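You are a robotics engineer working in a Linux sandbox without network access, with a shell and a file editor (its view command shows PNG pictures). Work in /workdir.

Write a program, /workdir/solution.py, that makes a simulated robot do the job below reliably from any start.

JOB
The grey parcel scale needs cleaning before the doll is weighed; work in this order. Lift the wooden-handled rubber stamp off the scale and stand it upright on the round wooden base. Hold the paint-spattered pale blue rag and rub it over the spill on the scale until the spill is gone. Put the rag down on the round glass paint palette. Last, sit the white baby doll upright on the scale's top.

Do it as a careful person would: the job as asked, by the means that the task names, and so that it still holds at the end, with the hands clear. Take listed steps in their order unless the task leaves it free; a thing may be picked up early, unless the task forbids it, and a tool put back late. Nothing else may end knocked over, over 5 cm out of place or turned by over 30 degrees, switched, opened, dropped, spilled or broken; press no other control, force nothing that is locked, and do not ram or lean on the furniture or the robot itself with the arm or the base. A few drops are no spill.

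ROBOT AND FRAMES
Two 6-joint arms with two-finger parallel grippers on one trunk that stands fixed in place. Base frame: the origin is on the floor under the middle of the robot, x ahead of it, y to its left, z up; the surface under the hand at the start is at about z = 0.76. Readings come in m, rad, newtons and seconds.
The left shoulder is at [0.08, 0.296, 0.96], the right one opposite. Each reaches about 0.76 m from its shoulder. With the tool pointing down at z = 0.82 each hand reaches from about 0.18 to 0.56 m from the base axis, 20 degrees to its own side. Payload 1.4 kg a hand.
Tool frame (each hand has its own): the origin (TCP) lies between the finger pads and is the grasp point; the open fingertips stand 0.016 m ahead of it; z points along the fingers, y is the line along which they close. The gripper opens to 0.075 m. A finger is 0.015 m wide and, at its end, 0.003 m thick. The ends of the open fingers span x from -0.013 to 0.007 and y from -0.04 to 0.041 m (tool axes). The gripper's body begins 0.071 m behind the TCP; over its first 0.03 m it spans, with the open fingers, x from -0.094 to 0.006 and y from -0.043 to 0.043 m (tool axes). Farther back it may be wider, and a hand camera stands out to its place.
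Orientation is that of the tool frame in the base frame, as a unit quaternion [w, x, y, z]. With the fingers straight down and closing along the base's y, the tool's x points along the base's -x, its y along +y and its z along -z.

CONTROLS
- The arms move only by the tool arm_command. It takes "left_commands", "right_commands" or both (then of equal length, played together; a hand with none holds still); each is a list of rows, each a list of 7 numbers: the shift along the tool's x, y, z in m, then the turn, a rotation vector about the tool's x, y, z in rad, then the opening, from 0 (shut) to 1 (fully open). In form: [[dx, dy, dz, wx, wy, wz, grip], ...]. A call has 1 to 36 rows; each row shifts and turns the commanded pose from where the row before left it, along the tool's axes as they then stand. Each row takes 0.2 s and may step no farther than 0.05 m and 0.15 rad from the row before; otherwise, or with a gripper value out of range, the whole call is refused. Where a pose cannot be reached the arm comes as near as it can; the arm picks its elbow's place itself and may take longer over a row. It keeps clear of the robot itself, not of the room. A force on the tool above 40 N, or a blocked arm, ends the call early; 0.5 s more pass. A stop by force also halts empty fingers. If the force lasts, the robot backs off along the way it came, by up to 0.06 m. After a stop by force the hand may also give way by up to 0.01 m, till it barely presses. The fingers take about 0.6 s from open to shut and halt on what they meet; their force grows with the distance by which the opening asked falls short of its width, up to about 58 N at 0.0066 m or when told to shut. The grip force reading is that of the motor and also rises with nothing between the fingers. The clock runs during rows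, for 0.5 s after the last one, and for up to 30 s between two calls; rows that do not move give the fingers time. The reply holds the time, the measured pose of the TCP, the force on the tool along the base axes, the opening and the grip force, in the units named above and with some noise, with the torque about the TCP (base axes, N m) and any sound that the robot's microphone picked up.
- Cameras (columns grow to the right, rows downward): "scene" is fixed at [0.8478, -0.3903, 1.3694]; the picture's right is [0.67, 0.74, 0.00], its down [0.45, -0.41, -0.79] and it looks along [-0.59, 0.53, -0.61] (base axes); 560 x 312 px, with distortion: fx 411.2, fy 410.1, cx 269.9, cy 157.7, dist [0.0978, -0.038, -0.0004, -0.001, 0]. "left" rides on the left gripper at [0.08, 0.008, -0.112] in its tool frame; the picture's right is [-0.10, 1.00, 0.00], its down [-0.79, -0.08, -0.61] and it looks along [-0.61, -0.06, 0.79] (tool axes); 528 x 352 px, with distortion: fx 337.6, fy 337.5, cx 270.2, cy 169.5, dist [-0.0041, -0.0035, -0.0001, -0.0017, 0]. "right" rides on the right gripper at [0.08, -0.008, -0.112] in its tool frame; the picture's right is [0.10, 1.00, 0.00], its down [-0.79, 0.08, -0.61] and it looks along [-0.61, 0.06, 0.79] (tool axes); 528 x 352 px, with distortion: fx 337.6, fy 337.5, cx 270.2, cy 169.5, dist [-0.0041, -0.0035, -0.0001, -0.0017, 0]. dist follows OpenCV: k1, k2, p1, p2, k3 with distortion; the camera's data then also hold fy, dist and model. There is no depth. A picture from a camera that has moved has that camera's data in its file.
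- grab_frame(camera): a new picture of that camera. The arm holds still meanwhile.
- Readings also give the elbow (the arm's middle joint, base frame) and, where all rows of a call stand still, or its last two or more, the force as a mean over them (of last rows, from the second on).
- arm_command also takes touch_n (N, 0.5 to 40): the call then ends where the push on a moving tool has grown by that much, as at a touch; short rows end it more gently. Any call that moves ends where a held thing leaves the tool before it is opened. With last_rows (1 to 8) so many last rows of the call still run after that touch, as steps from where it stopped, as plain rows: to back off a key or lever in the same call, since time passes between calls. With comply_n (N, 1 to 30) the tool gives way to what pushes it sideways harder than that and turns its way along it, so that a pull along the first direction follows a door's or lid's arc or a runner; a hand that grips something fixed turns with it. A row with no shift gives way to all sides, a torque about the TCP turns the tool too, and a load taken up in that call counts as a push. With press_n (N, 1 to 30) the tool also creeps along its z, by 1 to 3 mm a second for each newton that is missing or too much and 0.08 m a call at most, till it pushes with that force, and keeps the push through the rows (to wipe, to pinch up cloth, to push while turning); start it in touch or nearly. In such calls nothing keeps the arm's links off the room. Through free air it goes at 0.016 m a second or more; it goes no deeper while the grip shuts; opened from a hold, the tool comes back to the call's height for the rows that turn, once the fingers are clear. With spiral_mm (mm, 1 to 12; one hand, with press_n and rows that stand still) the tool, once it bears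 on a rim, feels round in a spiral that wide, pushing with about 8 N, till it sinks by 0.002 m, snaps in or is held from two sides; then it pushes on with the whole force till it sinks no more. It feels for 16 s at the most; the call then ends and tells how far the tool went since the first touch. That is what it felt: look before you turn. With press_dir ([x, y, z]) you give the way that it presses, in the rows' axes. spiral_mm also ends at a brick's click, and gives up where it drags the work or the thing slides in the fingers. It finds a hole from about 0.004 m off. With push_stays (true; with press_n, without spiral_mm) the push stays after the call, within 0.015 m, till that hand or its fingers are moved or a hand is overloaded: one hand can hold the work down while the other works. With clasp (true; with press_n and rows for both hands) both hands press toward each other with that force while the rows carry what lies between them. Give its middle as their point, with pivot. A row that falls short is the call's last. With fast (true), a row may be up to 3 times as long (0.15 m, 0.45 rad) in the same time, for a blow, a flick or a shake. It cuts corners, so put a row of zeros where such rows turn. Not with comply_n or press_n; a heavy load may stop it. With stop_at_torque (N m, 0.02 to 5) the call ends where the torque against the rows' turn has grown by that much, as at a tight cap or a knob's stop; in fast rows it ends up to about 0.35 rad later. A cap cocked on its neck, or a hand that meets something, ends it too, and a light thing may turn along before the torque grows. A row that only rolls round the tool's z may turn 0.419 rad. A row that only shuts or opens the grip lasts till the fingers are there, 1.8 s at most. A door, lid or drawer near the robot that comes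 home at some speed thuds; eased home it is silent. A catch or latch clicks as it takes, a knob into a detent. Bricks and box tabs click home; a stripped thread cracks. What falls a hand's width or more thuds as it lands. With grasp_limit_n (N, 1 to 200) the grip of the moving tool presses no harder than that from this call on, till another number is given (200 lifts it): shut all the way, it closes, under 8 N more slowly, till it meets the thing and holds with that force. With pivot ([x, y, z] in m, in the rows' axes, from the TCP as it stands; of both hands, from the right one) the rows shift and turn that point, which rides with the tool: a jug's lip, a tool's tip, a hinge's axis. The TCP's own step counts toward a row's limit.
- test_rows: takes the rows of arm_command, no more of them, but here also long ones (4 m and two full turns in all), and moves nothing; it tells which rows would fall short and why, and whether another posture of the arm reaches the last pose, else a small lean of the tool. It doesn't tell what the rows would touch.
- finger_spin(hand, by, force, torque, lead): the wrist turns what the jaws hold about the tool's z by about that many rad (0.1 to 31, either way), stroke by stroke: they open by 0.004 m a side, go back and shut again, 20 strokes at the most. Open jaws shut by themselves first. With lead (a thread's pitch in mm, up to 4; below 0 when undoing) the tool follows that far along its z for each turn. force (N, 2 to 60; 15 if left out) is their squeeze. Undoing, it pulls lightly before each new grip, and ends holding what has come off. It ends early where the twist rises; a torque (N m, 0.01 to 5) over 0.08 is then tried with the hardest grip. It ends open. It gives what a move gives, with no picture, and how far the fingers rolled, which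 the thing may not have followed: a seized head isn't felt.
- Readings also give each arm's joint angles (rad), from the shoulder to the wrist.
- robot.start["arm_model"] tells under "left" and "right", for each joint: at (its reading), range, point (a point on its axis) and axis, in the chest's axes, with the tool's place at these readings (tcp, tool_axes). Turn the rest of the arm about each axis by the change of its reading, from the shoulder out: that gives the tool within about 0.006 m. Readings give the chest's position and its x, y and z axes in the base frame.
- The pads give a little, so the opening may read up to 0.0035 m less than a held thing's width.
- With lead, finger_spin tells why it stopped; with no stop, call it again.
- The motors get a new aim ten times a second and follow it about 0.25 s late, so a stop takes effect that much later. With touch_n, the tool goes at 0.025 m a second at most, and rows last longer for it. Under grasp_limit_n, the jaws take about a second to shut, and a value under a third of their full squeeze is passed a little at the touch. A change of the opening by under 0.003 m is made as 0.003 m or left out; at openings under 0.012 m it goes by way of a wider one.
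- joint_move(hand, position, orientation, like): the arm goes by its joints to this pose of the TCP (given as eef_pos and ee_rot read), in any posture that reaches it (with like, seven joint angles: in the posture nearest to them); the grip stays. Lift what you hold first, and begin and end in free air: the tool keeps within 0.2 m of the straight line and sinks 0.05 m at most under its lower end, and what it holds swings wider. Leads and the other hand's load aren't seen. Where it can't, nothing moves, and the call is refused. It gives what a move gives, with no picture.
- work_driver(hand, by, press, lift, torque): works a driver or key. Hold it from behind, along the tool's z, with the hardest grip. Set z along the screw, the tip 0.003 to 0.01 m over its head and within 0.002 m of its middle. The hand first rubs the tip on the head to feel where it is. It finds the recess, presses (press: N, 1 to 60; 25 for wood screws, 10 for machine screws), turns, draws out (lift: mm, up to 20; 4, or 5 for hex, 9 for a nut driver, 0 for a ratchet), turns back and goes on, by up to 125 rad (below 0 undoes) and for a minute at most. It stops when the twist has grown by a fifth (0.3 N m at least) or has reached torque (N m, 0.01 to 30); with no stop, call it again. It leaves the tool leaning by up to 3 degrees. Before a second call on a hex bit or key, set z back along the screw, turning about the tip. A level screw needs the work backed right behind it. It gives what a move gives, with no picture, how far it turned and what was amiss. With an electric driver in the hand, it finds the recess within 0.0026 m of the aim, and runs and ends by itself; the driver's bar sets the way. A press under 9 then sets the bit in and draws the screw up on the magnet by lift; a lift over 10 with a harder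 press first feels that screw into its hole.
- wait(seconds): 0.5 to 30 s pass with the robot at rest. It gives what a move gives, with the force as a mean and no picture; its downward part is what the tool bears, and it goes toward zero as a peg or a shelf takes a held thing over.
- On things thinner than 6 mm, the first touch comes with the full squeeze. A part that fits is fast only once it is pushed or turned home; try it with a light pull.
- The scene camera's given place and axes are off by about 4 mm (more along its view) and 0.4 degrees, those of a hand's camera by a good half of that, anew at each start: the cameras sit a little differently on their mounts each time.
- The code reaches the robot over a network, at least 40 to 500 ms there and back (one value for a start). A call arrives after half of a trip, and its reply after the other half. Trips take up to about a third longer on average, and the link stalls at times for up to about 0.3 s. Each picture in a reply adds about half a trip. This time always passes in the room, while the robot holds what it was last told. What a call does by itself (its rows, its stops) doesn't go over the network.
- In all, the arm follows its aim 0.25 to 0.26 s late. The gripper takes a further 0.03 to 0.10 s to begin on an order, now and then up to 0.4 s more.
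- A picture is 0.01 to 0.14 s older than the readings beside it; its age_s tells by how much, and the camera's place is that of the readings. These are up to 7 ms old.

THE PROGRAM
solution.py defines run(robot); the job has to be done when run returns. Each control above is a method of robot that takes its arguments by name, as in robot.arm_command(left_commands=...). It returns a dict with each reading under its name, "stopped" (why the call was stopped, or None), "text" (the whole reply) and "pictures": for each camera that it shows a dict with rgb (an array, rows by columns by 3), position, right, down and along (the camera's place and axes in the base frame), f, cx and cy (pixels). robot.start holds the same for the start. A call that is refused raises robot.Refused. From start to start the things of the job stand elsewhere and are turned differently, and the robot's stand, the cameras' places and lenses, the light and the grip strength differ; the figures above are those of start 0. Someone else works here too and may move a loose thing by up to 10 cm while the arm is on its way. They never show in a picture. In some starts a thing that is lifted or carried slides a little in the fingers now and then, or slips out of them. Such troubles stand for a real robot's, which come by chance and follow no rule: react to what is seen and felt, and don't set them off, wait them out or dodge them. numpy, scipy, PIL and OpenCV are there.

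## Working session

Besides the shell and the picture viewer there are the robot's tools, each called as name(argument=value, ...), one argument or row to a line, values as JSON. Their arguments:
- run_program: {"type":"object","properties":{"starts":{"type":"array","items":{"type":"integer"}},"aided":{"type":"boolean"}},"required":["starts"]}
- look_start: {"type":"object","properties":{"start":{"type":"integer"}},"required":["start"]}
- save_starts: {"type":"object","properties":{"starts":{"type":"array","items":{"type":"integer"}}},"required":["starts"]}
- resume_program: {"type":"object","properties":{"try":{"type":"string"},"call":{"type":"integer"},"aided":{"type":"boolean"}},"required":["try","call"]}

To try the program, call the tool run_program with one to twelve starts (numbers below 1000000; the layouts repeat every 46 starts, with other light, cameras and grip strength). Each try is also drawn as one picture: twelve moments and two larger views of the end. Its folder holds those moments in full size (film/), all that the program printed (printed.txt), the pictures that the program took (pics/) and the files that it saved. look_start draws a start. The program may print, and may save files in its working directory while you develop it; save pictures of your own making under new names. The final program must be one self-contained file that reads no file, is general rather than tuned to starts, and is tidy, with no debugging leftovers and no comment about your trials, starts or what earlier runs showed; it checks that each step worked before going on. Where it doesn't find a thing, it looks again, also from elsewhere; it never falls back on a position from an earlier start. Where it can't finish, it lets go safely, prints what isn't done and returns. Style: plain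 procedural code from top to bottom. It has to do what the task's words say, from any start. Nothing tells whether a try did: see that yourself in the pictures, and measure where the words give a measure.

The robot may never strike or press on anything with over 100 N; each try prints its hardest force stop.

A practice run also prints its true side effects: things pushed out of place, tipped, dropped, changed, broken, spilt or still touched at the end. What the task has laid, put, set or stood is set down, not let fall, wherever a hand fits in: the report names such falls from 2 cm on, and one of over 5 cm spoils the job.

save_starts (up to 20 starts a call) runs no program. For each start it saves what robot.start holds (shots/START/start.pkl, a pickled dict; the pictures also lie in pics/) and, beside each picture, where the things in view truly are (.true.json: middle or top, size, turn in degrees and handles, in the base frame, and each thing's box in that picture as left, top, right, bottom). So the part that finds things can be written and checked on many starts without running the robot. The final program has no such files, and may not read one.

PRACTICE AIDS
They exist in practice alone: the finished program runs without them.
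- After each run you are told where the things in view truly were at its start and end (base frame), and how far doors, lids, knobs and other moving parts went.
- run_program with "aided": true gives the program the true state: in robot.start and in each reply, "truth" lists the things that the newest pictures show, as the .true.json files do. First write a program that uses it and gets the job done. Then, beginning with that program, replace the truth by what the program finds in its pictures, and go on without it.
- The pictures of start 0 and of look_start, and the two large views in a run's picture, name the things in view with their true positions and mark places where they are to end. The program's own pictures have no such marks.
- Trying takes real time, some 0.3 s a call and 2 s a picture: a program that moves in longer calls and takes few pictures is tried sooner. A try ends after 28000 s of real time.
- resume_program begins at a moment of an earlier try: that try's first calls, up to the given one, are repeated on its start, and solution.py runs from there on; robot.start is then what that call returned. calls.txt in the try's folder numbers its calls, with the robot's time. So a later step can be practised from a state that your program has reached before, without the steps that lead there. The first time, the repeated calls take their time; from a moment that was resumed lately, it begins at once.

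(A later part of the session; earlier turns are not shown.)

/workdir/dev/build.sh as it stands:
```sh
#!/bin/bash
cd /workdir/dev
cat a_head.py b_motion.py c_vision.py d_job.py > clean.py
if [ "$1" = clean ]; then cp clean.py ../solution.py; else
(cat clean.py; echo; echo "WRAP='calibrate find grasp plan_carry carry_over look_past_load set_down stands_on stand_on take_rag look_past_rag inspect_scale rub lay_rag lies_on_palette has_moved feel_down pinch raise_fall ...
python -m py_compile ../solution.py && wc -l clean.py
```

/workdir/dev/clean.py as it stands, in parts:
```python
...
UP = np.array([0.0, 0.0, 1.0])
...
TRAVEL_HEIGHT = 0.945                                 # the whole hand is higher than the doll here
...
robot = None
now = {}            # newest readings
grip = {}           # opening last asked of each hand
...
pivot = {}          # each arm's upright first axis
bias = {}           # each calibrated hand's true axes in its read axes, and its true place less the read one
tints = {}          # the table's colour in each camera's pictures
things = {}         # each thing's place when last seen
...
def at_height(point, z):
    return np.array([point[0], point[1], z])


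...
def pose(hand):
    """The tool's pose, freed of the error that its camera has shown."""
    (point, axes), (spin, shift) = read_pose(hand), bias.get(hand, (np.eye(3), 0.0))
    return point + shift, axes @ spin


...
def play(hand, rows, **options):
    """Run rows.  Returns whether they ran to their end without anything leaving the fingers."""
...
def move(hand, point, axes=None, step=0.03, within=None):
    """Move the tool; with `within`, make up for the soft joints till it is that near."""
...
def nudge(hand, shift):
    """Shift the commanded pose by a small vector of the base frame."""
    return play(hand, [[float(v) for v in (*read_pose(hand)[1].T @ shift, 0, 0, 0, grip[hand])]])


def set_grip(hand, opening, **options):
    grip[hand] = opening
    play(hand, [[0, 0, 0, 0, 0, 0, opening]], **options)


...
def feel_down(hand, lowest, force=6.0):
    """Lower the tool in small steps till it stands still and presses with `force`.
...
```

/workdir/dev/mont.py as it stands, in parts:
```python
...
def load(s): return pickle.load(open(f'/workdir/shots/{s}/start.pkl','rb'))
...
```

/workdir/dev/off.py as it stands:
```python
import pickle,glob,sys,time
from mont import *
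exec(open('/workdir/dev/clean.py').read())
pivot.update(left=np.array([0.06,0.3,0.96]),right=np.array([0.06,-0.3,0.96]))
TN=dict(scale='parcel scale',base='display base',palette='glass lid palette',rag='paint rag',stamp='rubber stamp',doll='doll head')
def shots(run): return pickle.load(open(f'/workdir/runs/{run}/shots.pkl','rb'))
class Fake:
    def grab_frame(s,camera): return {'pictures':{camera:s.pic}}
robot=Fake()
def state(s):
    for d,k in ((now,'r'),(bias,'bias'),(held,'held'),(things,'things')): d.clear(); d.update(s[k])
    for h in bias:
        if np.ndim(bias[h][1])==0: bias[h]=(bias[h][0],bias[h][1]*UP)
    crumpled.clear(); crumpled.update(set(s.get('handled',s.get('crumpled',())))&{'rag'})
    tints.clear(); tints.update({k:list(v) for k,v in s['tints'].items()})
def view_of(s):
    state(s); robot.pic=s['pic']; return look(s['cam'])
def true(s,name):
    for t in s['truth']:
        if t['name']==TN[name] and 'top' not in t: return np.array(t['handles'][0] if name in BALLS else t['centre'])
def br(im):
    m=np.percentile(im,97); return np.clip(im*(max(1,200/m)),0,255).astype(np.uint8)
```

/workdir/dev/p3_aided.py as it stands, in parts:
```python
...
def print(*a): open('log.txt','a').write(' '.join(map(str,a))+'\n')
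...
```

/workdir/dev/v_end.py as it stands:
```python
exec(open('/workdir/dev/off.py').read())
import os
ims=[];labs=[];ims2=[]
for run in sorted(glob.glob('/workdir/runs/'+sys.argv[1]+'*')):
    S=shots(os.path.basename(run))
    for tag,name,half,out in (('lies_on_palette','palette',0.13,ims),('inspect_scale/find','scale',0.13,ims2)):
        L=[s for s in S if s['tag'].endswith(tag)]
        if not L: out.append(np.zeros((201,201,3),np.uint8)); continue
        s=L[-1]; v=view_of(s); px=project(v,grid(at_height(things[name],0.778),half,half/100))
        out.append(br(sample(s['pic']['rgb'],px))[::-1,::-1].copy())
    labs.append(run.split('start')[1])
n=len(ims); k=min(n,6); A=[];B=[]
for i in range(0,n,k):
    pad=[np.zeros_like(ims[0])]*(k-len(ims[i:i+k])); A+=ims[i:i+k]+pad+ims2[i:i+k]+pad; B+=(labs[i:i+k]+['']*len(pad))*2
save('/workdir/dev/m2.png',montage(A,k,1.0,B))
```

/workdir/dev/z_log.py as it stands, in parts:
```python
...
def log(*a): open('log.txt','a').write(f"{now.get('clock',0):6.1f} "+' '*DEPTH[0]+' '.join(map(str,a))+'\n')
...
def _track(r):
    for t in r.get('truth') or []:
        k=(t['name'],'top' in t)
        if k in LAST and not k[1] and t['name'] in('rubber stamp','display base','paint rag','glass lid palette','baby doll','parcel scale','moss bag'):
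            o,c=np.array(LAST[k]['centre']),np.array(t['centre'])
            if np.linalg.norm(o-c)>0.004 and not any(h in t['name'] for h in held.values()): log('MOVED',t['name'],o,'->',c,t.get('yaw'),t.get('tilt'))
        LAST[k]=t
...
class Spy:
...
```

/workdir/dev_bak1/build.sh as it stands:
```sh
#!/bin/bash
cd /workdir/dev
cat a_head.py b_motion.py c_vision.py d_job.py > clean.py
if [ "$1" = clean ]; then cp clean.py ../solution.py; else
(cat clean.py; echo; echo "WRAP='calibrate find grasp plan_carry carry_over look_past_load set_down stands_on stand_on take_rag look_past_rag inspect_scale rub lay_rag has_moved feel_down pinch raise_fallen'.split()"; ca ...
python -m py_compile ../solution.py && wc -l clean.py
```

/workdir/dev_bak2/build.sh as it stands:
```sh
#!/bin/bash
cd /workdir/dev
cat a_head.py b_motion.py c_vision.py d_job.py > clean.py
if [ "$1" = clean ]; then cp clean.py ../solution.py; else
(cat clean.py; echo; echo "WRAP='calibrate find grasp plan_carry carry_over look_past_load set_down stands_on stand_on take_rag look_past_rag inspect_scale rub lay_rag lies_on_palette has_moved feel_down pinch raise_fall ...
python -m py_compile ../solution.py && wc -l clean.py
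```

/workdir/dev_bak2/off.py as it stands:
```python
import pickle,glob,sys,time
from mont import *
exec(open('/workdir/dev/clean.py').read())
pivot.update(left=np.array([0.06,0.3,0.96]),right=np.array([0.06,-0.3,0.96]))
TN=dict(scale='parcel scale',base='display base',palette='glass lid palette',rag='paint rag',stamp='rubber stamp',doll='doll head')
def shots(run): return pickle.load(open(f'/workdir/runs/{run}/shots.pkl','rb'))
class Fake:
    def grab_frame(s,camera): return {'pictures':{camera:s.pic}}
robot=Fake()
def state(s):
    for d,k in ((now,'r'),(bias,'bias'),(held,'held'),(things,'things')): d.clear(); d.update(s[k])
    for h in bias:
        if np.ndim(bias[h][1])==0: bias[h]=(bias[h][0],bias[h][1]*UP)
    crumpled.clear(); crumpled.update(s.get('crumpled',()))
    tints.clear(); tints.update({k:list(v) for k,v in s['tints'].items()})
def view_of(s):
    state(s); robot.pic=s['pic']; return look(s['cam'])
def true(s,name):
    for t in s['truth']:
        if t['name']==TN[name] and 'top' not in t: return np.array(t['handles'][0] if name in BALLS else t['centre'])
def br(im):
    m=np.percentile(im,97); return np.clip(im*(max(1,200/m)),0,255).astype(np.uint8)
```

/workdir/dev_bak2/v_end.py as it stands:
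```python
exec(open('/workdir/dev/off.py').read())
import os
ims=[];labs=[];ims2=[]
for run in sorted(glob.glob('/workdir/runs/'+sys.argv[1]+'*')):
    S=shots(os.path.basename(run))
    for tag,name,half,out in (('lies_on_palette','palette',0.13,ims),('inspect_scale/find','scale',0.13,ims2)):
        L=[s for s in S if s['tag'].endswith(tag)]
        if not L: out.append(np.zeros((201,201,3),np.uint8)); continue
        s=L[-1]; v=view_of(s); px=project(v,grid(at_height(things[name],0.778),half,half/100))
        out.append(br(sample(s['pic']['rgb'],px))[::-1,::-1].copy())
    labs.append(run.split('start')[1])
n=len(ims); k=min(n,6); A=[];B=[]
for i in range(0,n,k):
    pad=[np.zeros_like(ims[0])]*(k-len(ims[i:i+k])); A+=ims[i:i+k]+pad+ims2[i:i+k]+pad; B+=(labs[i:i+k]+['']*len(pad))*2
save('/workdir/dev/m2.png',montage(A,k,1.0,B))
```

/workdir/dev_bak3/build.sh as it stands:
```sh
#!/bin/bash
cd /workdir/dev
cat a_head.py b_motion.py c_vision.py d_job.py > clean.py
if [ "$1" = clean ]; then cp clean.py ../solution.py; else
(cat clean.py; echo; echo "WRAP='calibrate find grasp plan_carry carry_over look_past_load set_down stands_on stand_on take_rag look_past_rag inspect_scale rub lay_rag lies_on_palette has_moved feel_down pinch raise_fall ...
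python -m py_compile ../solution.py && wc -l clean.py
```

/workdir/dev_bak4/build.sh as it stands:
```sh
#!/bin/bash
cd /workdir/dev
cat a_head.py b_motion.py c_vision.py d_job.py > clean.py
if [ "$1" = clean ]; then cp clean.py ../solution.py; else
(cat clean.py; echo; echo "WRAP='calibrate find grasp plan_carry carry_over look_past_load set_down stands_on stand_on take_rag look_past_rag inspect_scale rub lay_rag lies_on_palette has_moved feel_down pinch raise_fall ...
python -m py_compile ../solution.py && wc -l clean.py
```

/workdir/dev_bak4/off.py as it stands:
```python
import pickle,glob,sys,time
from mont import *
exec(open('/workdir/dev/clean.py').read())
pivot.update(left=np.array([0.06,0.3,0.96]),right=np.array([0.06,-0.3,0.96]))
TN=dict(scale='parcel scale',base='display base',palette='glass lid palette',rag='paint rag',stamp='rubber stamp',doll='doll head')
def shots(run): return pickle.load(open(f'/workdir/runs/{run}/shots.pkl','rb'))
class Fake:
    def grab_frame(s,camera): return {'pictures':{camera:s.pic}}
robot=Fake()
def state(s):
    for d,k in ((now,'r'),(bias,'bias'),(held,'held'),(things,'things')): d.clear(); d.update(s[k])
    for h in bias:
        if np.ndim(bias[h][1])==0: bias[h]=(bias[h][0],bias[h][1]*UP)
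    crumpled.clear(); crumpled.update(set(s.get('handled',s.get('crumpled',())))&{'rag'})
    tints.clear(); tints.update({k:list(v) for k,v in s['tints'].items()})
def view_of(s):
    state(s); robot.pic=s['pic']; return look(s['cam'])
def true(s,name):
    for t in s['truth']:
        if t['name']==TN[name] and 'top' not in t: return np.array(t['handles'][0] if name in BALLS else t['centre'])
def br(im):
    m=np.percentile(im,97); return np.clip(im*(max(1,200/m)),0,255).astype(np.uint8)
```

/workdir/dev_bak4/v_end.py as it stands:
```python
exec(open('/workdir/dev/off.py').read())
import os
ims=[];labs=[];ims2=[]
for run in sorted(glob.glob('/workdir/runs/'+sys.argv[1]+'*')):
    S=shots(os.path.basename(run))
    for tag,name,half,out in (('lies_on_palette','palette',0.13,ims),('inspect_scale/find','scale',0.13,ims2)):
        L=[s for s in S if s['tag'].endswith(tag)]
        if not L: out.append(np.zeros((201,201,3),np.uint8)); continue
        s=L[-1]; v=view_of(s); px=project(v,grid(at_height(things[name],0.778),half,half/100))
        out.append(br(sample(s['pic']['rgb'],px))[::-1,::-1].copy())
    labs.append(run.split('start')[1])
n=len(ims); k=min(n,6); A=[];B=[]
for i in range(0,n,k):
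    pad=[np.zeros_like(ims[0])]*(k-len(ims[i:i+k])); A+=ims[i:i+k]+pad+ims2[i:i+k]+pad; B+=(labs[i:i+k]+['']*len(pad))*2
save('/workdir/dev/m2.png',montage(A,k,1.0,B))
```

```bash
cd /workdir/dev; python v_end.py 030; cd ..; for d in runs/030_*; do echo "== $d: $(grep -c MISS $d/log.txt) miss; $(grep '< inspect_scale' $d/log.txt | sed -E 's/.*inspect_scale (<\([0-9]+|\[\]|\[\[|None).*/\1/' | tr '\n' ' ')"; grep -E 'STOP|SOUND|MISS|False' $d/log.txt | grep -v 'has_moved False' | cut -c1-190; done
```

```text
== runs/030_start20: 0 miss; <(5870 [] 
== runs/030_start21: 0 miss; <(5768 [] 
== runs/030_start22: 5 miss; <(5860 [] 
   7.3 MISS scale #0 scene  r [0] other 0.39 shift None err None 3.7s
   7.3 MISS rag #0 scene  r [0] other 0.28 shift None err None 0.9s
  94.7   MISS rag #18 left  r [0] other 0.28 shift None err None 0.2s
  96.7   MISS rag #19 left  r [0] other 0.4 shift None err None 0.2s
  98.9   MISS rag #20 left  r [0] other 0.07 shift None err None 0.2s
== runs/030_start23: 0 miss; <(5762 [] 
== runs/030_start24: 0 miss; <(5837 [] 
== runs/030_start25: 0 miss; <(5448 [] 
== runs/030_start26: 0 miss; <(5932 [] 
== runs/030_start27: 0 miss; <(6360 [] 
== runs/030_start28: 0 miss; <(5896 [] 
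== runs/030_start29: 3 miss; <(6188 <(3166 [] 
 182.4   MISS scale #23 left  r [0] other 0.4 shift None err None 0.5s
 247.6   MISS scale #28 left  r [0] other 0.33 shift None err None 0.5s
 252.0   MISS scale #29 left  r [0] other 0.17 shift None err None 0.5s
== runs/030_start30: 0 miss; <(5867 [] 
== runs/030_start31: 0 miss; <(5746 [] 
```

View /workdir/dev/m2.png

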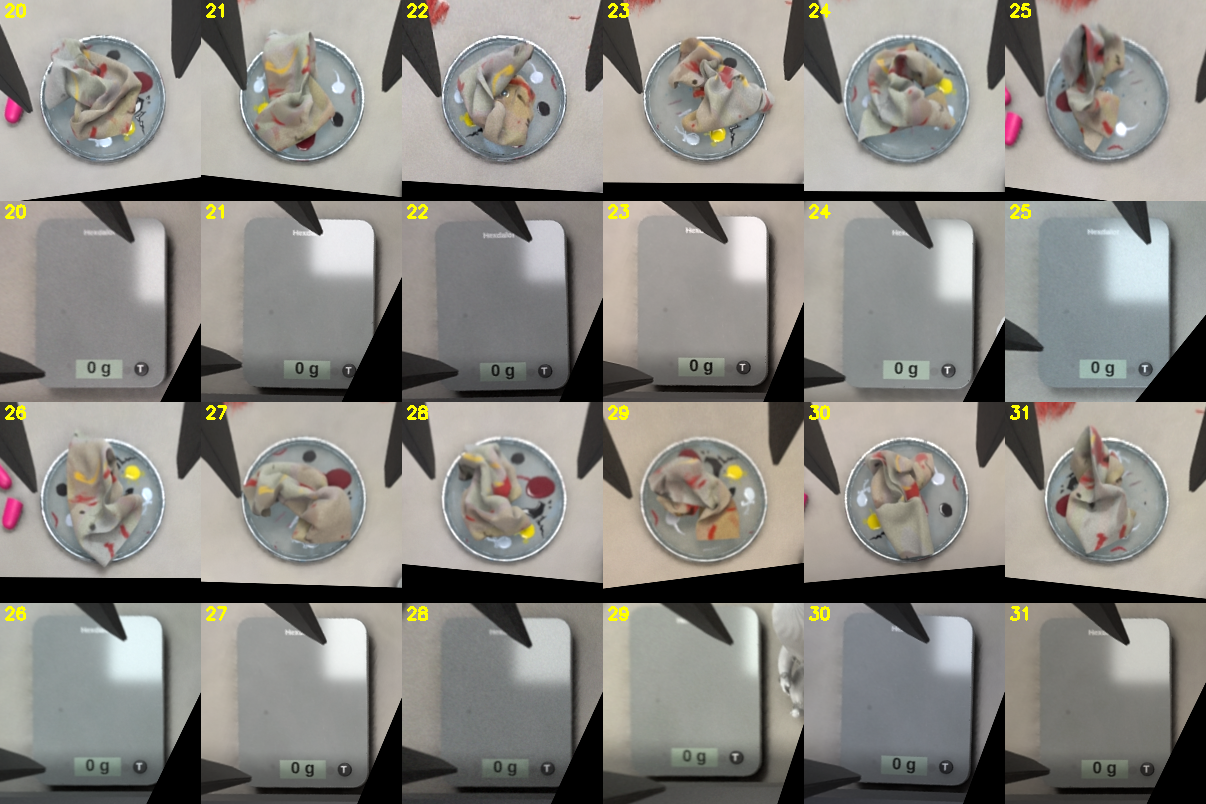

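```bash
cd /workdir; sed -n '1,32p' runs/030_start22/log.txt | cut -c1-150; grep -A22 '> take_rag' runs/030_start22/log.txt | cut -c1-150; echo; sed -n '/> take_rag/,/> lay_rag/p' runs/030_start29/log.txt | cut -c1-150; cat dev/pick.py
```

```text
   7.3 MISS scale #0 scene  r [0] other 0.39 shift None err None 3.7s
   7.3 spot base #0 scene [0.54, -0.041, 0.772, -0.055] r [0.89] other 0.2 shift None err None 1.2s
   7.3 spot palette #0 scene [0.511, 0.322, 0.773, -0.018] r [0.75] other 0.39 shift None err None 0.9s
   7.3 MISS rag #0 scene  r [0] other 0.28 shift None err None 0.9s
   7.3 spot doll #0 scene [0.238, -0.18, 0.86, 0.0] r [0.97] other 0.48 shift None err None 0.5s
   7.3 > calibrate left
   7.3  > find scale left
  12.9   spot scale #1 left [0.271, 0.109, 0.776, 0.046] r [0.61] other 0.45 shift None err None 7.6s
  17.6   spot scale #2 left [0.274, 0.117, 0.775, 0.029] r [0.73] other None shift [ 3  8 -2] err None 1.9s
  17.6  < find view 
  17.6 < calibrate True bias [-1.9  0.3 -0. ] [0.0, 0.0, 0.003]
  17.6 > find palette left
  22.1  spot palette #3 left [0.511, 0.316, 0.773, 0.091] r [0.53] other 0.01 shift [ 0 -6  0] err None 0.8s
  22.1 < find view 
  24.8 > calibrate right
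  24.8  > find scale right
  28.9   spot scale #4 right [0.28, 0.126, 0.78, 0.009] r [0.8] other 0.45 shift [6 9 2] err None 2.1s
  28.9  < find view 
  28.9 < calibrate True bias [-0.8  2.3 -1.1] [-0.003, -0.01, -0.002]
  28.9 > find doll right
  33.4  spot doll #5 right [0.244, -0.184, 0.853, -0.0] r [0.73] other None shift [ 6 -4 -7] err None 0.7s
  33.4 < find view 
  33.4 > stand_on right stamp base 0.025
  33.4  > find base right
  36.4   spot base #6 right [0.54, -0.054, 0.773, 0.033] r [0.81] other 0.12 shift [  0 -13   1] err None 0.2s
  36.4  < find view 
  36.4  > find stamp right
  38.9   spot stamp #7 right [0.336, 0.115, 0.844, -0.0] r [0.98] other 0.29 shift [44 -3  5] err None 0.5s
  40.6   spot stamp #8 right [0.344, 0.125, 0.832, -0.0] r [0.99] other None shift [  8  10 -12] err None 0.9s
  40.6  < find view 
  40.6  > plan_carry right stamp base
  40.6  < plan_carry (0.489,<(3, 3)>) tcp [0.258, 0.001, 0.971] op 0.0749 0.1 Fz -2.2
  91.9 > take_rag left
  91.9  > find rag left
  94.7   MISS rag #18 left  r [0] other 0.28 shift None err None 0.2s
  96.7   MISS rag #19 left  r [0] other 0.4 shift None err None 0.2s
  98.9   MISS rag #20 left  r [0] other 0.07 shift None err None 0.2s
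 101.6   spot rag #21 left [0.254, 0.35, 0.762, 0.175] r [0.48] other None shift None err None 0.2s
 104.0   spot rag #22 left [0.25, 0.359, 0.763, 0.067] r [0.44] other 0.28 shift [-4  9  1] err None 0.3s
 104.0  < find view 
 108.5  spot rag #23 left [0.257, 0.357, 0.763, 0.06] r [0.48] other 0.05 shift [ 7 -2  0] err None 0.3s
 110.5  > has_moved rag
 110.5   spot rag #24 scene [0.245, 0.362, 0.762, 0.063] r [0.17] other 0.28 shift [-12   4  -1] err None 0.2s
 110.5  < has_moved False 
 110.5  > feel_down left 0.750
 117.7  < feel_down True tcp [0.257, 0.357, 0.781] op 0.0602 0.1 Fz 17.0
 126.4 < take_rag True tcp [0.254, 0.355, 0.945] op 0.0019 57.0 Fz -2.6
 127.3 > inspect_scale right
 127.3  > find scale right
 131.4   spot scale #25 right [0.275, 0.118, 0.779, 0.024] r [0.85] other 0.21 shift [0 0 1] err None 0.6s
 131.4  < find view 
 133.7  spot scale #26 right [0.276, 0.114, 0.78, 0.021] r [0.79] other 0.23 shift [ 1 -4  1] err None 0.5s
 138.3 < inspect_scale <(5860, 3)> tcp [0.233, -0.445, 0.98] op 0.0749 0.0 Fz 1.5
 138.3 > rub left <(18, 3)>
 138.3  > look_past_rag left scale

 100.2 > take_rag left
 100.2  > find rag left
 101.9   spot rag #16 left [0.244, 0.408, 0.763, 0.016] r [0.4] other 0.26 shift [-11 -11   1] err None 0.2s
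 101.9  < find view 
 107.1  spot rag #17 left [0.244, 0.422, 0.763, 0.167] r [0.42] other 0.24 shift [ 0 15  0] err None 0.3s
 109.4  > has_moved rag
 109.4   spot rag #18 scene [0.258, 0.418, 0.762, 0.06] r [0.37] other None shift [14 -4 -1] err None 0.1s
 109.4  < has_moved False 
 109.4  > feel_down left 0.750
 114.5  < feel_down True tcp [0.244, 0.422, 0.789] op 0.0598 0.1 Fz 14.4
 129.6  > feel_down left 0.750
 139.3  < feel_down True tcp [0.235, 0.42, 0.792] op 0.0598 0.0 Fz 12.4
 152.3  > feel_down left 0.750
 162.0  < feel_down True tcp [0.226, 0.414, 0.792] op 0.0595 0.1 Fz 13.1
 166.7 < take_rag True tcp [0.221, 0.416, 0.945] op 0.0016 53.6 Fz -1.5
 167.8 > inspect_scale right
 167.8  > find scale right
 172.3   spot scale #21 right [0.282, 0.18, 0.778, 0.003] r [0.8] other 0.2 shift [0 0 0] err None 0.5s
 172.3  < find view 
 174.8  spot scale #22 right [0.283, 0.176, 0.78, 0.002] r [0.74] other 0.24 shift [ 1 -4  2] err None 0.5s
 179.9 < inspect_scale <(6188, 3)> tcp [0.229, -0.443, 0.978] op 0.0749 0.1 Fz 0.8
 179.9 > rub left <(18, 3)>
 179.9  > look_past_rag left scale
 182.4   MISS scale #23 left  r [0] other 0.4 shift None err None 0.5s
 186.8   spot scale #24 left [0.303, 0.174, 0.78, -0.011] r [0.48] other 0.29 shift [21 -2  0] err None 0.5s
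 186.8  < look_past_rag True tcp [0.12, 0.165, 0.976] op 0.0016 53.6 Fz -2.4
 194.6  > has_moved scale
 194.6   spot scale #25 scene [0.298, 0.18, 0.778, -0.0] r [0.28] other 0.13 shift [-6  6 -2] err None 0.5s
 194.6  < has_moved False 
 194.6  > feel_down left 0.778
 203.3  < feel_down True tcp [0.32, 0.172, 0.803] op 0.0016 54.3 Fz 8.4
 225.4 < rub True tcp [0.338, 0.161, 0.801] op 0.0016 53.6 Fz 4.2
 233.1 > inspect_scale right
 233.1  > find scale right
 237.6   spot scale #26 right [0.282, 0.18, 0.778, 0.0] r [0.78] other 0.13 shift [-21   6  -2] err None 0.6s
 237.6  < find view 
 240.2  spot scale #27 right [0.281, 0.177, 0.78, 0.004] r [0.73] other 0.2 shift [-1 -3  2] err None 0.5s
 245.3 < inspect_scale <(3166, 3)> tcp [0.229, -0.443, 0.979] op 0.0749 0.0 Fz -2.0
 245.3 > rub left <(22, 3)>
 245.3  > look_past_rag left scale
 247.6   MISS scale #28 left  r [0] other 0.33 shift None err None 0.5s
 252.0   MISS scale #29 left  r [0] other 0.17 shift None err None 0.5s
 256.9   spot scale #30 left [0.267, 0.171, 0.778, 0.004] r [0.66] other 0.16 shift [-14  -7  -2] err None 0.5s
 256.9  < look_past_rag True tcp [0.194, 0.361, 0.974] op 0.0016 54.5 Fz -0.1
 264.1  > has_moved scale
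 264.1   spot scale #31 scene [0.284, 0.182, 0.778, 0.012] r [0.36] other 0.13 shift [17 11  0] err None 0.4s
 264.1  < has_moved False 
 264.1  > feel_down left 0.778
 269.4  < feel_down True tcp [0.285, 0.171, 0.81] op 0.0016 54.2 Fz 7.7
 293.1 < rub True tcp [0.272, 0.18, 0.807] op 0.0016 54.5 Fz 5.1
 298.3 > inspect_scale right
 298.3  > find scale right
 302.8   spot scale #32 right [0.281, 0.181, 0.778, 0.005] r [0.8] other 0.14 shift [15 10  0] err None 0.5s
 302.8  < find view 
 305.5  spot scale #33 right [0.282, 0.177, 0.78, 0.003] r [0.73] other 0.21 shift [ 1 -3  1] err None 0.5s
 310.7 < inspect_scale [] tcp [0.23, -0.443, 0.979] op 0.0749 0.0 Fz -1.6
 310.7 > lay_rag left
exec(open('/workdir/dev/off.py').read())
cols=int(sys.argv[1]); sc=float(sys.argv[2]); ims=[];labs=[]
for a in sys.argv[3:]:
    run,idx=a.split(':'); S=shots(run.replace('_','_start'))
    for i in idx.split(','): ims.append(S[int(i)]['pic']['rgb']); labs.append(f"{run} {i} {S[int(i)]['tag']}")
save('/workdir/dev/m2.png',montage(ims,cols,sc,labs))
```

```bash
cd /workdir; sed -n '1,16p' runs/030_start29/log.txt | cut -c1-150; head -3 runs/030_start29/calls.txt | cut -c1-300; awk '{t=$0; if (match(t,/[0-9]+\.[0-9]+/)) print}' runs/030_start29/calls.txt | sed -n '70,135p' | cut -c1-170; cd dev; python pick.py 3 0.75 030_29:1,16,17,19,20,24
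```

```text
   7.0 spot scale #0 scene [0.283, 0.18, 0.778, 0.003] r [0.56] other 0.28 shift None err None 2.2s
   7.0 spot base #0 scene [0.492, -0.099, 0.772, 0.1] r [0.92] other None shift None err None 0.1s
   7.0 spot palette #0 scene [0.456, 0.397, 0.773, -0.028] r [0.72] other 0.35 shift None err None 0.2s
   7.0 spot rag #0 scene [0.255, 0.418, 0.762, 0.059] r [0.5] other 0.24 shift None err None 0.6s
   7.0 spot doll #0 scene [0.317, 0.013, 0.86, -0.0] r [0.92] other 0.61 shift None err None 0.8s
   7.0 > calibrate left
   7.0  > find scale left
  13.2   spot scale #1 left [0.28, 0.186, 0.77, -0.009] r [0.63] other 0.5 shift [-3  6 -8] err None 2.7s
  13.2  < find view 
  13.2 < calibrate True bias [-3.8 -1.9 -0.6] [0.003, -0.006, 0.008]
  13.2 > find palette left
  18.2  spot palette #2 left [0.44, 0.386, 0.773, 0.021] r [0.57] other 0.03 shift [-16 -11   0] err None 0.2s
  18.2 < find view 
  20.8 > calibrate right
  20.8  > find scale right
  25.4   spot scale #3 right [0.277, 0.17, 0.781, 0.026] r [0.78] other 0.42 shift [ -6 -10   3] err None 6.4s
1 1.9 s arm_command
2 7.0 s arm_command
3 7.4 s grab_frame
70 102.3 s grab_frame
71 103.1 s test_rows
72 105.5 s arm_command
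73 107.1 s arm_command
74 107.4 s grab_frame
75 109.4 s arm_command
76 109.8 s grab_frame
77 111.2 s arm_command
78 112.3 s arm_command
79 113.4 s arm_command
80 114.5 s arm_command
81 116.4 s arm_command
82 118.5 s arm_command
83 120.2 s arm_command
84 120.6 s test_rows
85 122.3 s arm_command
86 124.6 s arm_command
87 124.9 s grab_frame
88 125.5 s test_rows
89 126.8 s arm_command
90 128.3 s arm_command
91 129.6 s arm_command
92 130.7 s arm_command
93 131.7 s arm_command
94 132.8 s arm_command
95 133.9 s arm_command
96 135.0 s arm_command
97 136.1 s arm_command
98 137.1 s arm_command
99 138.2 s arm_command
100 139.3 s arm_command
101 140.8 s arm_command
102 142.2 s arm_command
103 143.9 s arm_command
104 144.3 s test_rows
105 146.0 s arm_command
106 147.3 s arm_command
107 147.6 s grab_frame
108 148.2 s test_rows
109 149.5 s arm_command
110 151.0 s arm_command
111 152.3 s arm_command
112 153.4 s arm_command
113 154.5 s arm_command
114 155.5 s arm_command
115 156.6 s arm_command
116 157.7 s arm_command
117 158.8 s arm_command
118 159.9 s arm_command
119 160.9 s arm_command
120 162.0 s arm_command
121 163.5 s arm_command
122 165.6 s arm_command
123 166.7 s arm_command
124 167.8 s arm_command
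125 172.3 s arm_command
126 172.6 s grab_frame
127 174.8 s arm_command
128 175.2 s grab_frame
129 179.9 s arm_command
130 180.3 s test_rows
131 182.4 s arm_command
132 182.8 s grab_frame
133 183.9 s test_rows
134 186.8 s arm_command
135 187.2 s grab_frame
```

View /workdir/dev/m2.png

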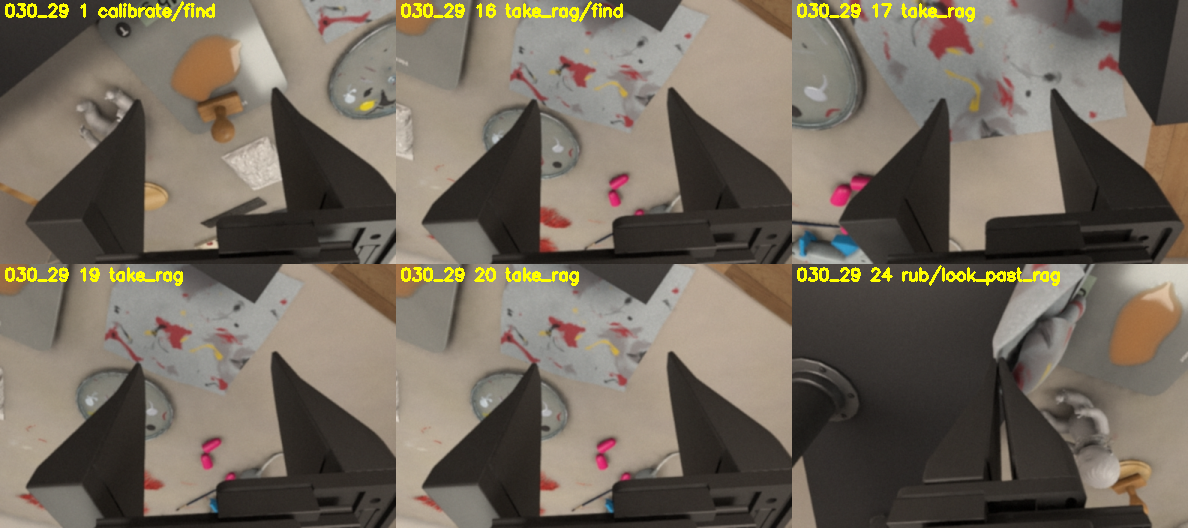

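```bash
cd /workdir; python - <<'EOF'
import glob,re
for d in sorted(glob.glob('runs/01[34]_*')+glob.glob('runs/02[689]_*')+glob.glob('runs/030_*')):
    L=open(d+'/log.txt').read().split('\n')
    b=[l for l in L if '< calibrate' in l][0].split('bias')[1]
    i=next(k for k,l in enumerate(L) if '> take_rag' in l); j=next(k for k,l in enumerate(L) if '< take_rag' in l)
    f=[re.search(r'tcp \[(.*?)\].*Fz (.*)',l).groups() for l in L[i:j] if '< feel_down' in l]
    print(d[5:].replace('start',''),b,[(x[0].split(', ')[2],x[1]) for x in f],re.search(r'op (\S+)',L[j]).group(1))
EOF
```

```text
013_104  [-0.9  0.1 -8.2] [-0.0, 0.001, 0.003] [('0.779', '15.3')] 0.0024
013_151  [-1.6  1.2  4.2] [0.002, 0.007, 0.005] [('0.783', '16.4')] 0.0024
013_198  [ 1.   2.2 -2.4] [0.01, 0.012, 0.0] [('0.776', '15.1')] 0.0022
013_245  [ 0.   3.8 -2.6] [0.002, 0.007, 0.006] [('0.782', '17.2')] 0.0023
013_292  [0.7 0.7 1.6] [0.01, 0.002, 0.0] [('0.777', '16.0')] 0.0024
013_339  [ 0.7  1.5 -1.7] [0.004, 0.002, 0.005] [('0.78', '14.9')] 0.0023
013_386  [ 2.  -1.4  2.7] [0.001, -0.009, 0.004] [('0.781', '16.3')] 0.0016
013_433  [ 0.3  0.8 -0. ] [0.0, 0.0, 0.003] [('0.779', '16.6')] 0.0024
013_470  [1.  3.9 6.8] [0.012, 0.017, 0.009] [('0.785', '17.0')] 0.0022
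013_57  [-3.4  1.9  1.8] [0.005, 0.01, -0.001] [('0.774', '14.8')] 0.0025
014_1208  [-1.5  0.6 -8.4] [0.004, 0.001, 0.003] [('0.779', '15.1')] 0.0024
014_1301  [-0.7  1.3  4.7] [0.016, -0.001, 0.001] [('0.778', '17.3')] 0.0022
014_506  [-2.2 -0.4 -0.6] [-0.003, -0.008, -0.003] [('0.775', '17.1')] 0.0022
014_553  [-0.9  0.5 -3.4] [-0.002, 0.005, 0.007] [('0.784', '16.5')] 0.0023
014_600  [ 0.8 -0.2  1.1] [0.002, -0.007, 0.006] [('0.781', '15.3')] 0.0026
014_647  [-1.8 -3.5  3.4] [0.012, -0.01, 0.005] [('0.784', '19.4')] 0.0021
014_694  [ 2.8  0.5 -1.9] [-0.001, 0.014, -0.003] [('0.772', '15.7')] 0.0022
014_741  [0.5 1.1 1.6] [-0.008, -0.006, 0.003] [('0.779', '15.5')] 0.0024
014_788  [-1.5  0.6  2. ] [-0.004, -0.001, -0.001] [('0.777', '15.8')] 0.0022
014_835  [-0.8 -1.5  0.4] [0.005, -0.009, 0.005] [('0.781', '16.9')] 0.0021
014_882  [-1.3  2.7  2.1] [0.003, 0.001, 0.003] [('0.779', '15.9')] 0.0062
014_929  [ 0.2  2.1 -0. ] [0.0, 0.0, 0.005] [('0.779', '15.0')] 0.0023
026_2438  [-0.9 -1.4 -0.9] [0.006, 0.012, -0.001] [('0.776', '14.7')] 0.0024
026_2439  [ 0.4 -0.1 -3.9] [0.001, 0.001, 0.004] [('0.78', '16.7')] 0.0026
026_2441  [-1.8 -3.6  3.9] [0.004, -0.014, 0.002] [('0.783', '14.8')] 0.0022
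026_2444  [-1.   0.3  2.1] [0.001, 0.011, 0.002] [('0.78', '14.6')] 0.0019
026_2449  [-3.4  1.8  2.1] [0.007, 0.01, 0.001] [('0.777', '15.0')] 0.0024
026_2455  [ 1.2  0.9 -2. ] [-0.001, 0.016, 0.003] [('0.779', '17.3')] 0.0022
028_2443  [1.2 1.1 1.4] [0.006, 0.006, 0.004] [('0.779', '14.1')] 0.0024
028_2445  [-0.6 -1.5 -0. ] [-0.012, -0.003, 0.002] [('0.777', '16.2')] 0.002
028_2447  [0.5 2.  0.6] [0.003, 0.006, 0.002] [('0.777', '15.0')] 0.0024
028_2452  [ 0.9  2.3 -1.7] [0.013, 0.007, 0.005] [('0.782', '17.3')] 0.0021
028_2486  [ 0.7 -0.1  0.7] [0.003, -0.005, 0.003] [('0.778', '16.3')] 0.0024
028_2492  [-1.2  2.7  0. ] [0.0, 0.0, 0.005] [('0.78', '14.5')] 0.0023
029_2761  [-0.7  0.3 -5. ] [-0.006, -0.003, -0.0] [('0.776', '14.5')] 0.0025
029_2762  [ 1.4 -0.7  1.4] [0.008, 0.006, 0.002] [('0.778', '14.4')] 0.0022
029_2764  [ 1.7  1.6 -1.4] [0.007, 0.003, 0.0] [('0.776', '15.4')] 0.0023
029_2766  [-1.4  0.7  2.4] [0.006, 0.006, 0.003] [('0.78', '16.5')] 0.0016
029_2767  [-0.8 -1.5  0.1] [0.0, -0.006, 0.0] [('0.776', '17.0')] 0.0021
029_2769  [0.6 1.7 0.8] [-0.001, -0.002, 0.002] [('0.776', '15.2')] 0.0025
029_2771  [-3.1  2.3  2.7] [0.017, 0.004, 0.002] [('0.779', '14.1')] 0.0026
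029_2772  [-1.5  0.8 -7.9] [-0.001, 0.002, -0.001] [('0.774', '14.6')] 0.0025
029_2774  [ 0.7  2.2 -1.5] [0.011, 0.005, -0.001] [('0.776', '14.3')] 0.0022
029_2776  [1.2 0.4 1.4] [0.003, 0.017, 0.001] [('0.777', '15.7')] 0.0021
029_2778  [ 1.8 -0.8  2.3] [-0.01, -0.006, 0.005] [('0.783', '16.6')] 0.0026
029_2779  [0.3 1.1 2.6] [0.007, -0.0, 0.005] [('0.78', '15.3')] 0.0023
030_20  [-2.9  0.7 -0.3] [0.015, 0.01, 0.002] [('0.778', '14.6')] 0.0039
030_21  [0.3 4.2 0.6] [-0.0, 0.004, 0.006] [('0.78', '15.0')] 0.0038
030_22  [-1.9  0.3 -0. ] [0.0, 0.0, 0.003] [('0.781', '17.0')] 0.0019
030_23  [-0.9 -0.7  2.8] [0.006, 0.006, 0.005] [('0.782', '14.7')] 0.0019
030_24  [-0.9  3.   1.7] [0.011, 0.012, 0.002] [('0.777', '14.8')] 0.0024
030_25  [-1.4  1.7 -1.2] [-0.0, 0.008, 0.002] [('0.778', '14.5')] 0.0022
030_26  [ 1.4 -1.4  0.6] [0.009, -0.0, 0.003] [('0.782', '15.3')] 0.0022
030_27  [-0.1  0.1  2.7] [0.008, -0.002, 0.002] [('0.777', '21.4')] 0.0022
030_28  [1.  1.3 1. ] [0.002, 0.004, 0.003] [('0.779', '17.7')] 0.0025
030_29  [-3.8 -1.9 -0.6] [0.003, -0.006, 0.008] [('0.789', '14.4'), ('0.792', '12.4'), ('0.792', '13.1')] 0.0016
030_30  [ 1.  -0.5 -0. ] [-0.007, 0.016, 0.002] [('0.778', '17.7')] 0.003
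030_31  [-0.6 -0.5 -2.7] [0.008, -0.004, 0.001] [('0.779', '15.2')] 0.0024
```

```bash
cd /workdir/dev; cat > mk_pinch.py <<'EOF'
import pickle,sys,numpy as np
np.set_printoptions(threshold=10000)
run,shot,body=sys.argv[1],int(sys.argv[2]),open(sys.argv[3]).read()
s=pickle.load(open(f'/workdir/runs/{run}/shots.pkl','rb'))[shot]
L=lambda a: f"np.array({np.asarray(a).tolist()})"
out="def restore(r):\n    global robot\n    robot=Spy(r); now.update(r.start); _track(r.start)\n"
out+="    pivot.update(left=np.array([0.06,0.3,0.96]),right=np.array([0.06,-0.3,0.96])); grip.update(left=1.0,right=1.0)\n"
for h,(a,b) in s['bias'].items(): out+=f"    bias['{h}']=({L(a)},{L(b)})\n"
for k,v in s['things'].items(): out+=f"    things['{k}']={L(v)}\n"
for k,v in s['tints'].items(): out+=f"    tints['{k}']=[{L(np.median(v,axis=0))}]*5\n"
open('f_res.py','w').write(out+body)
EOF
cat > b_pinch.py <<'EOF'
def run(r):
    restore(r); h='left'; grip[h]=0.8
    def st(t): print(t,pose(h)[0].round(4),now[h+'_wrist_force'],now[h+'_wrist_torque'],now[h+'_opening'],np.degrees(Rotation.from_matrix(a0.T@pose(h)[1]).as_rotvec()).round(1))
    a0=pose(h)[1]; print(a0.round(2), now['left_joint angles'])
    nudge(h,-0.01*UP); st('d')
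    for k in range(14):
        nudge(h,-0.003*UP); st(k)
        if now[h+'_wrist_force'][2]>22: break
    set_grip(h,0.0,grasp_limit_n=200); st('shut')
    move(h,at_height(pose(h)[0],TRAVEL_HEIGHT),within=0.012); st('up')
    robot.wait(seconds=3); robot.grab_frame(camera='scene')
EOF
python mk_pinch.py 030_start29 18 b_pinch.py; ./build.sh f_res.py
```

```text
1095 clean.py
```

resume_program(
  try="030_start29",
  call=76,
)

```text
start 29: the program ran to its end; ended at 127 s after 12 calls; force stops 0; side effects: none; picture: runs/031_start29/film.png
truly, at the start (base frame, m): rubber stamp middle [0.35, 0.156, 0.817], turned 78.0 degrees; display base top [0.489, -0.112, 0.771], turned 79.0 degrees; paint rag middle [0.253, 0.408, 0.761], its own corners [[0.143, 0.501, 0.761], [0.158, 0.304, 0.761], [0.356, 0.318, 0.761], [0.341, 0.515, 0.761]], 100% lying open; glass lid palette middle [0.451, 0.383, 0.768], turned -85.0 degrees; baby doll middle [0.317, 0.0, 0.795], turned 82.0 degrees; parcel scale pan top [0.298, 0.17, 0.778], turned -90.0 degrees; doll head middle [0.315, 0.0, 0.86], turned to -0.0 degrees (shut 0.0, open 90.0); doll right arm middle [0.304, 0.037, 0.805], turned to -0.0 degrees (shut 0.0, open 60.0); doll left arm middle [0.294, -0.032, 0.805], turned to -0.0 degrees (shut 0.0, open 60.0); doll right leg middle [0.29, 0.03, 0.771], turned to -0.0 degrees (shut 0.0, open 80.0); doll left leg middle [0.283, -0.021, 0.771], turned to -0.0 degrees (shut 0.0, open 80.0); parcel scale tare button middle [0.194, 0.115, 0.779], slid to -0.0 (shut 0.0, open 0.002); parcel scale middle [0.28, 0.17, 0.769], turned -90.0 degrees; silicone finger cap middle [0.448, 0.557, 0.767], turned 161.0 degrees; display base middle [0.489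, -0.112, 0.766], turned 79.0 degrees; moss bag middle [0.529, 0.14, 0.77]
truly, at the end (base frame, m): rubber stamp middle [0.493, -0.115, 0.811], turned 62.0 degrees; display base top [0.489, -0.112, 0.771], turned 79.0 degrees; paint rag middle [0.265, 0.403, 0.761], its own corners [[0.156, 0.497, 0.761], [0.168, 0.301, 0.761], [0.367, 0.313, 0.761], [0.354, 0.509, 0.761]], 100% lying open; glass lid palette middle [0.451, 0.383, 0.768], turned -85.0 degrees; baby doll middle [0.317, 0.0, 0.795], turned 82.0 degrees; parcel scale pan top [0.298, 0.17, 0.778], turned -90.0 degrees; silicone finger cap middle [0.448, 0.557, 0.767], turned 161.0 degrees; parcel scale middle [0.28, 0.17, 0.769], turned -90.0 degrees; parcel scale tare button middle [0.194, 0.115, 0.779], slid to -0.0 (shut 0.0, open 0.002); silicone finger cap middle [0.53, 0.651, 0.767], turned -161.0 degrees; doll right arm middle [0.304, 0.037, 0.805], turned to -0.0 degrees (shut 0.0, open 60.0); doll right leg middle [0.29, 0.03, 0.771], turned to -0.0 degrees (shut 0.0, open 80.0); doll head middle [0.315, 0.0, 0.86], turned to -0.0 degrees (shut 0.0, open 90.0)
truly, parts that move: doll head turns from 0 (shut) to 90 (open) degrees: -0 at the start, -0 to -0 on the way, -0 at the end; doll right arm turns from 0 (shut) to 60 (open) degrees: -0 at the start, -0 to -0 on the way, -0 at the end; doll left arm turns from 0 (shut) to 60 (open) degrees: -0 at the start, -0 to -0 on the way, -0 at the end; doll right leg turns from 0 (shut) to 80 (open) degrees: -0 at the start, -0 to -0 on the way, -0 at the end; doll left leg turns from 0 (shut) to 80 (open) degrees: -0 at the start, -0 to -0 on the way, -0 at the end; parcel scale tare button slides from 0 (shut) to 2 (open) mm: -0 at the start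, -0 to -0 on the way, -0 at the end; glue gun trigger turns from 0 (shut) to 17 (open) degrees: -0 at the start, -0 to -0 on the way, -0 at the end
[[-0.13 -0.99 -0.  ]
 [-0.99  0.13 -0.  ]
 [ 0.    0.   -1.  ]] [-0.787, 0.239, 0.0, 2.407, 0.482, 1.497, 0.646]
d [0.2443 0.4225 0.7895] [1.6, 0.6, 3.3] [-0.02, 0.12, 0.03] 0.0602 [-0.1  0.1  0. ]
0 [0.2444 0.4226 0.7894] [0.2, -1.8, 5.7] [0.07, 0.18, 0.03] 0.0602 [-0.1  0.1  0. ]
1 [0.2445 0.4225 0.7892] [-0.5, -1.7, 10.3] [0.14, 0.29, -0.03] 0.0598 [-0.1  0.1  0. ]
2 [0.2446 0.4224 0.789 ] [-1.8, -1.5, 13.9] [0.24, 0.38, -0.03] 0.0598 [-0.1  0.1  0.1]
3 [0.2447 0.4224 0.7889] [-2.7, -1.4, 17.2] [0.31, 0.43, -0.01] 0.0598 [-0.1  0.2  0.1]
4 [0.2448 0.4226 0.7887] [-2.1, -0.6, 21.5] [0.35, 0.53, -0.06] 0.0598 [-0.3  0.3  0.1]
5 [0.2448 0.4226 0.7887] [-1.9, -1.7, 22.9] [0.35, 0.59, -0.08] 0.0598 [-0.4  0.4  0. ]
shut [0.2338 0.4203 0.7862] [-3.8, 2.2, 21.4] [0.32, -0.1, 0.06] 0.0 [-2.5  1.4  0. ]
up [0.2342 0.4191 0.9478] [-0.6, -1.5, -2.5] [0.08, -0.03, 0.03] 0.0 [-1.8  1.3 -0.2]
```

```bash
cd /workdir/dev; cat > b_pinch.py <<'EOF'
def run(r):
    restore(r); h='left'; grip[h]=0.8
    def st(t): print(t,pose(h)[0].round(4),now[h+'_wrist_force'],(np.array(now[h+'_wrist_torque'])@pose(h)[1]).round(2),now[h+'_opening'],np.degrees(Rotation.from_matrix(a0.T@pose(h)[1]).as_rotvec()).round(1))
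    a0=pose(h)[1]; st('free')
    feel_down(h,0.75,14); st('d')
    for k in range(6):
        tq=(np.array(now[h+'_wrist_torque'])@pose(h)[1])[0]
        play(h,[[0,0,0.0007,0.025*float(np.sign(tq)),0,0,grip[h]]]); st(k)
        if abs((np.array(now[h+'_wrist_torque'])@pose(h)[1])[0])<0.15: break
    set_grip(h,0.0,grasp_limit_n=200); st('shut')
    move(h,at_height(pose(h)[0],TRAVEL_HEIGHT),within=0.012); st('up')
    robot.wait(seconds=3)
EOF
python mk_pinch.py 030_start29 18 b_pinch.py; ./build.sh f_res.py
```

```text
1095 clean.py
```

resume_program(
  try="030_start29",
  call=76,
)

```text
start 29: the program ran to its end; ended at 135 s after 15 calls; force stops 0; side effects: rag is still touched; picture: runs/032_start29/film.png
truly, at the start (base frame, m): rubber stamp middle [0.35, 0.156, 0.817], turned 78.0 degrees; display base top [0.489, -0.112, 0.771], turned 79.0 degrees; paint rag middle [0.253, 0.408, 0.761], its own corners [[0.143, 0.501, 0.761], [0.158, 0.304, 0.761], [0.356, 0.318, 0.761], [0.341, 0.515, 0.761]], 100% lying open; glass lid palette middle [0.451, 0.383, 0.768], turned -85.0 degrees; baby doll middle [0.317, 0.0, 0.795], turned 82.0 degrees; parcel scale pan top [0.298, 0.17, 0.778], turned -90.0 degrees; doll head middle [0.315, 0.0, 0.86], turned to -0.0 degrees (shut 0.0, open 90.0); doll right arm middle [0.304, 0.037, 0.805], turned to -0.0 degrees (shut 0.0, open 60.0); doll left arm middle [0.294, -0.032, 0.805], turned to -0.0 degrees (shut 0.0, open 60.0); doll right leg middle [0.29, 0.03, 0.771], turned to -0.0 degrees (shut 0.0, open 80.0); doll left leg middle [0.283, -0.021, 0.771], turned to -0.0 degrees (shut 0.0, open 80.0); parcel scale tare button middle [0.194, 0.115, 0.779], slid to -0.0 (shut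 0.0, open 0.002); parcel scale middle [0.28, 0.17, 0.769], turned -90.0 degrees; silicone finger cap middle [0.448, 0.557, 0.767], turned 161.0 degrees; display base middle [0.489, -0.112, 0.766], turned 79.0 degrees; moss bag middle [0.529, 0.14, 0.77]
truly, at the end (base frame, m): rubber stamp middle [0.493, -0.115, 0.811], turned 62.0 degrees; display base top [0.489, -0.112, 0.771], turned 79.0 degrees; paint rag middle [0.234, 0.441, 0.878], its own corners [[0.241, 0.505, 0.849], [0.187, 0.471, 0.814], [0.253, 0.359, 0.805], [0.272, 0.52, 0.857]], 21% lying open; glass lid palette middle [0.451, 0.383, 0.768], turned -85.0 degrees; baby doll middle [0.317, 0.0, 0.795], turned 82.0 degrees; parcel scale pan top [0.298, 0.17, 0.778], turned -90.0 degrees; silicone finger cap middle [0.448, 0.557, 0.767], turned 161.0 degrees; parcel scale middle [0.28, 0.17, 0.769], turned -90.0 degrees; silicone finger cap middle [0.5, 0.573, 0.767], turned -137.0 degrees; parcel scale tare button middle [0.194, 0.115, 0.779], slid to -0.0 (shut 0.0, open 0.002); silicone finger cap middle [0.53, 0.651, 0.767], turned -161.0 degrees; doll right arm middle [0.304, 0.037, 0.805], turned to -0.0 degrees (shut 0.0, open 60.0); doll right leg middle [0.29, 0.03, 0.771], turned to -0.0 degrees (shut 0.0, open 80.0); moss bag middle [0.529, 0.14, 0.77]; doll head middle [0.315, 0.0, 0.86], turned to -0.0 degrees (shut 0.0, open 90.0)
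truly, parts that move: doll head turns from 0 (shut) to 90 (open) degrees: -0 at the start, -0 to -0 on the way, -0 at the end; doll right arm turns from 0 (shut) to 60 (open) degrees: -0 at the start, -0 to -0 on the way, -0 at the end; doll left arm turns from 0 (shut) to 60 (open) degrees: -0 at the start, -0 to -0 on the way, -0 at the end; doll right leg turns from 0 (shut) to 80 (open) degrees: -0 at the start, -0 to -0 on the way, -0 at the end; doll left leg turns from 0 (shut) to 80 (open) degrees: -0 at the start, -0 to -0 on the way, -0 at the end; parcel scale tare button slides from 0 (shut) to 2 (open) mm: -0 at the start, -0 to -0 on the way, -0 at the end
free [0.2449 0.4223 0.7994] [-0.2, -0.3, 2.7] [-0.03  0.04 -0.04] 0.0602 [0. 0. 0.]
d [0.2447 0.4224 0.7889] [-2.7, -1.4, 17.2] [-0.47 -0.25  0.01] 0.0598 [-0.1  0.2  0.1]
0 [0.245  0.4225 0.7887] [-1.9, 1.3, 15.6] [-0.38 -0.12  0.09] 0.0598 [-1.1  0.7  0. ]
1 [0.2454 0.4223 0.7884] [-2.2, 0.4, 15.5] [-0.44 -0.13  0.1 ] 0.0598 [-2.2  0.5  0.1]
2 [0.2456 0.4221 0.7874] [-0.8, 0.6, 15.8] [-0.34 -0.11  0.07] 0.0602 [-4.   0.2  0.2]
3 [0.2458 0.4222 0.7869] [-0.7, 0.4, 16.5] [-0.38 -0.07  0.04] 0.0602 [-5.4  0.6  0.4]
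4 [0.2459 0.4224 0.7867] [-3.5, 0.3, 15.8] [ 0.23 -0.22 -0.03] 0.0598 [-6.4  0.6  0.5]
5 [0.246  0.4224 0.7867] [0.5, 1.5, 18.1] [-0.28 -0.14 -0.04] 0.0602 [-6.   0.5  0.5]
shut [0.2449 0.4209 0.7865] [-1.0, 0.3, 17.3] [ 0.01 -0.19 -0.05] 0.0026 [-5.7  1.1  0.5]
up [0.2452 0.4217 0.945 ] [-0.7, -3.4, -0.9] [-0.01 -0.   -0.08] 0.0026 [-5.8  0.8  0.2]
```

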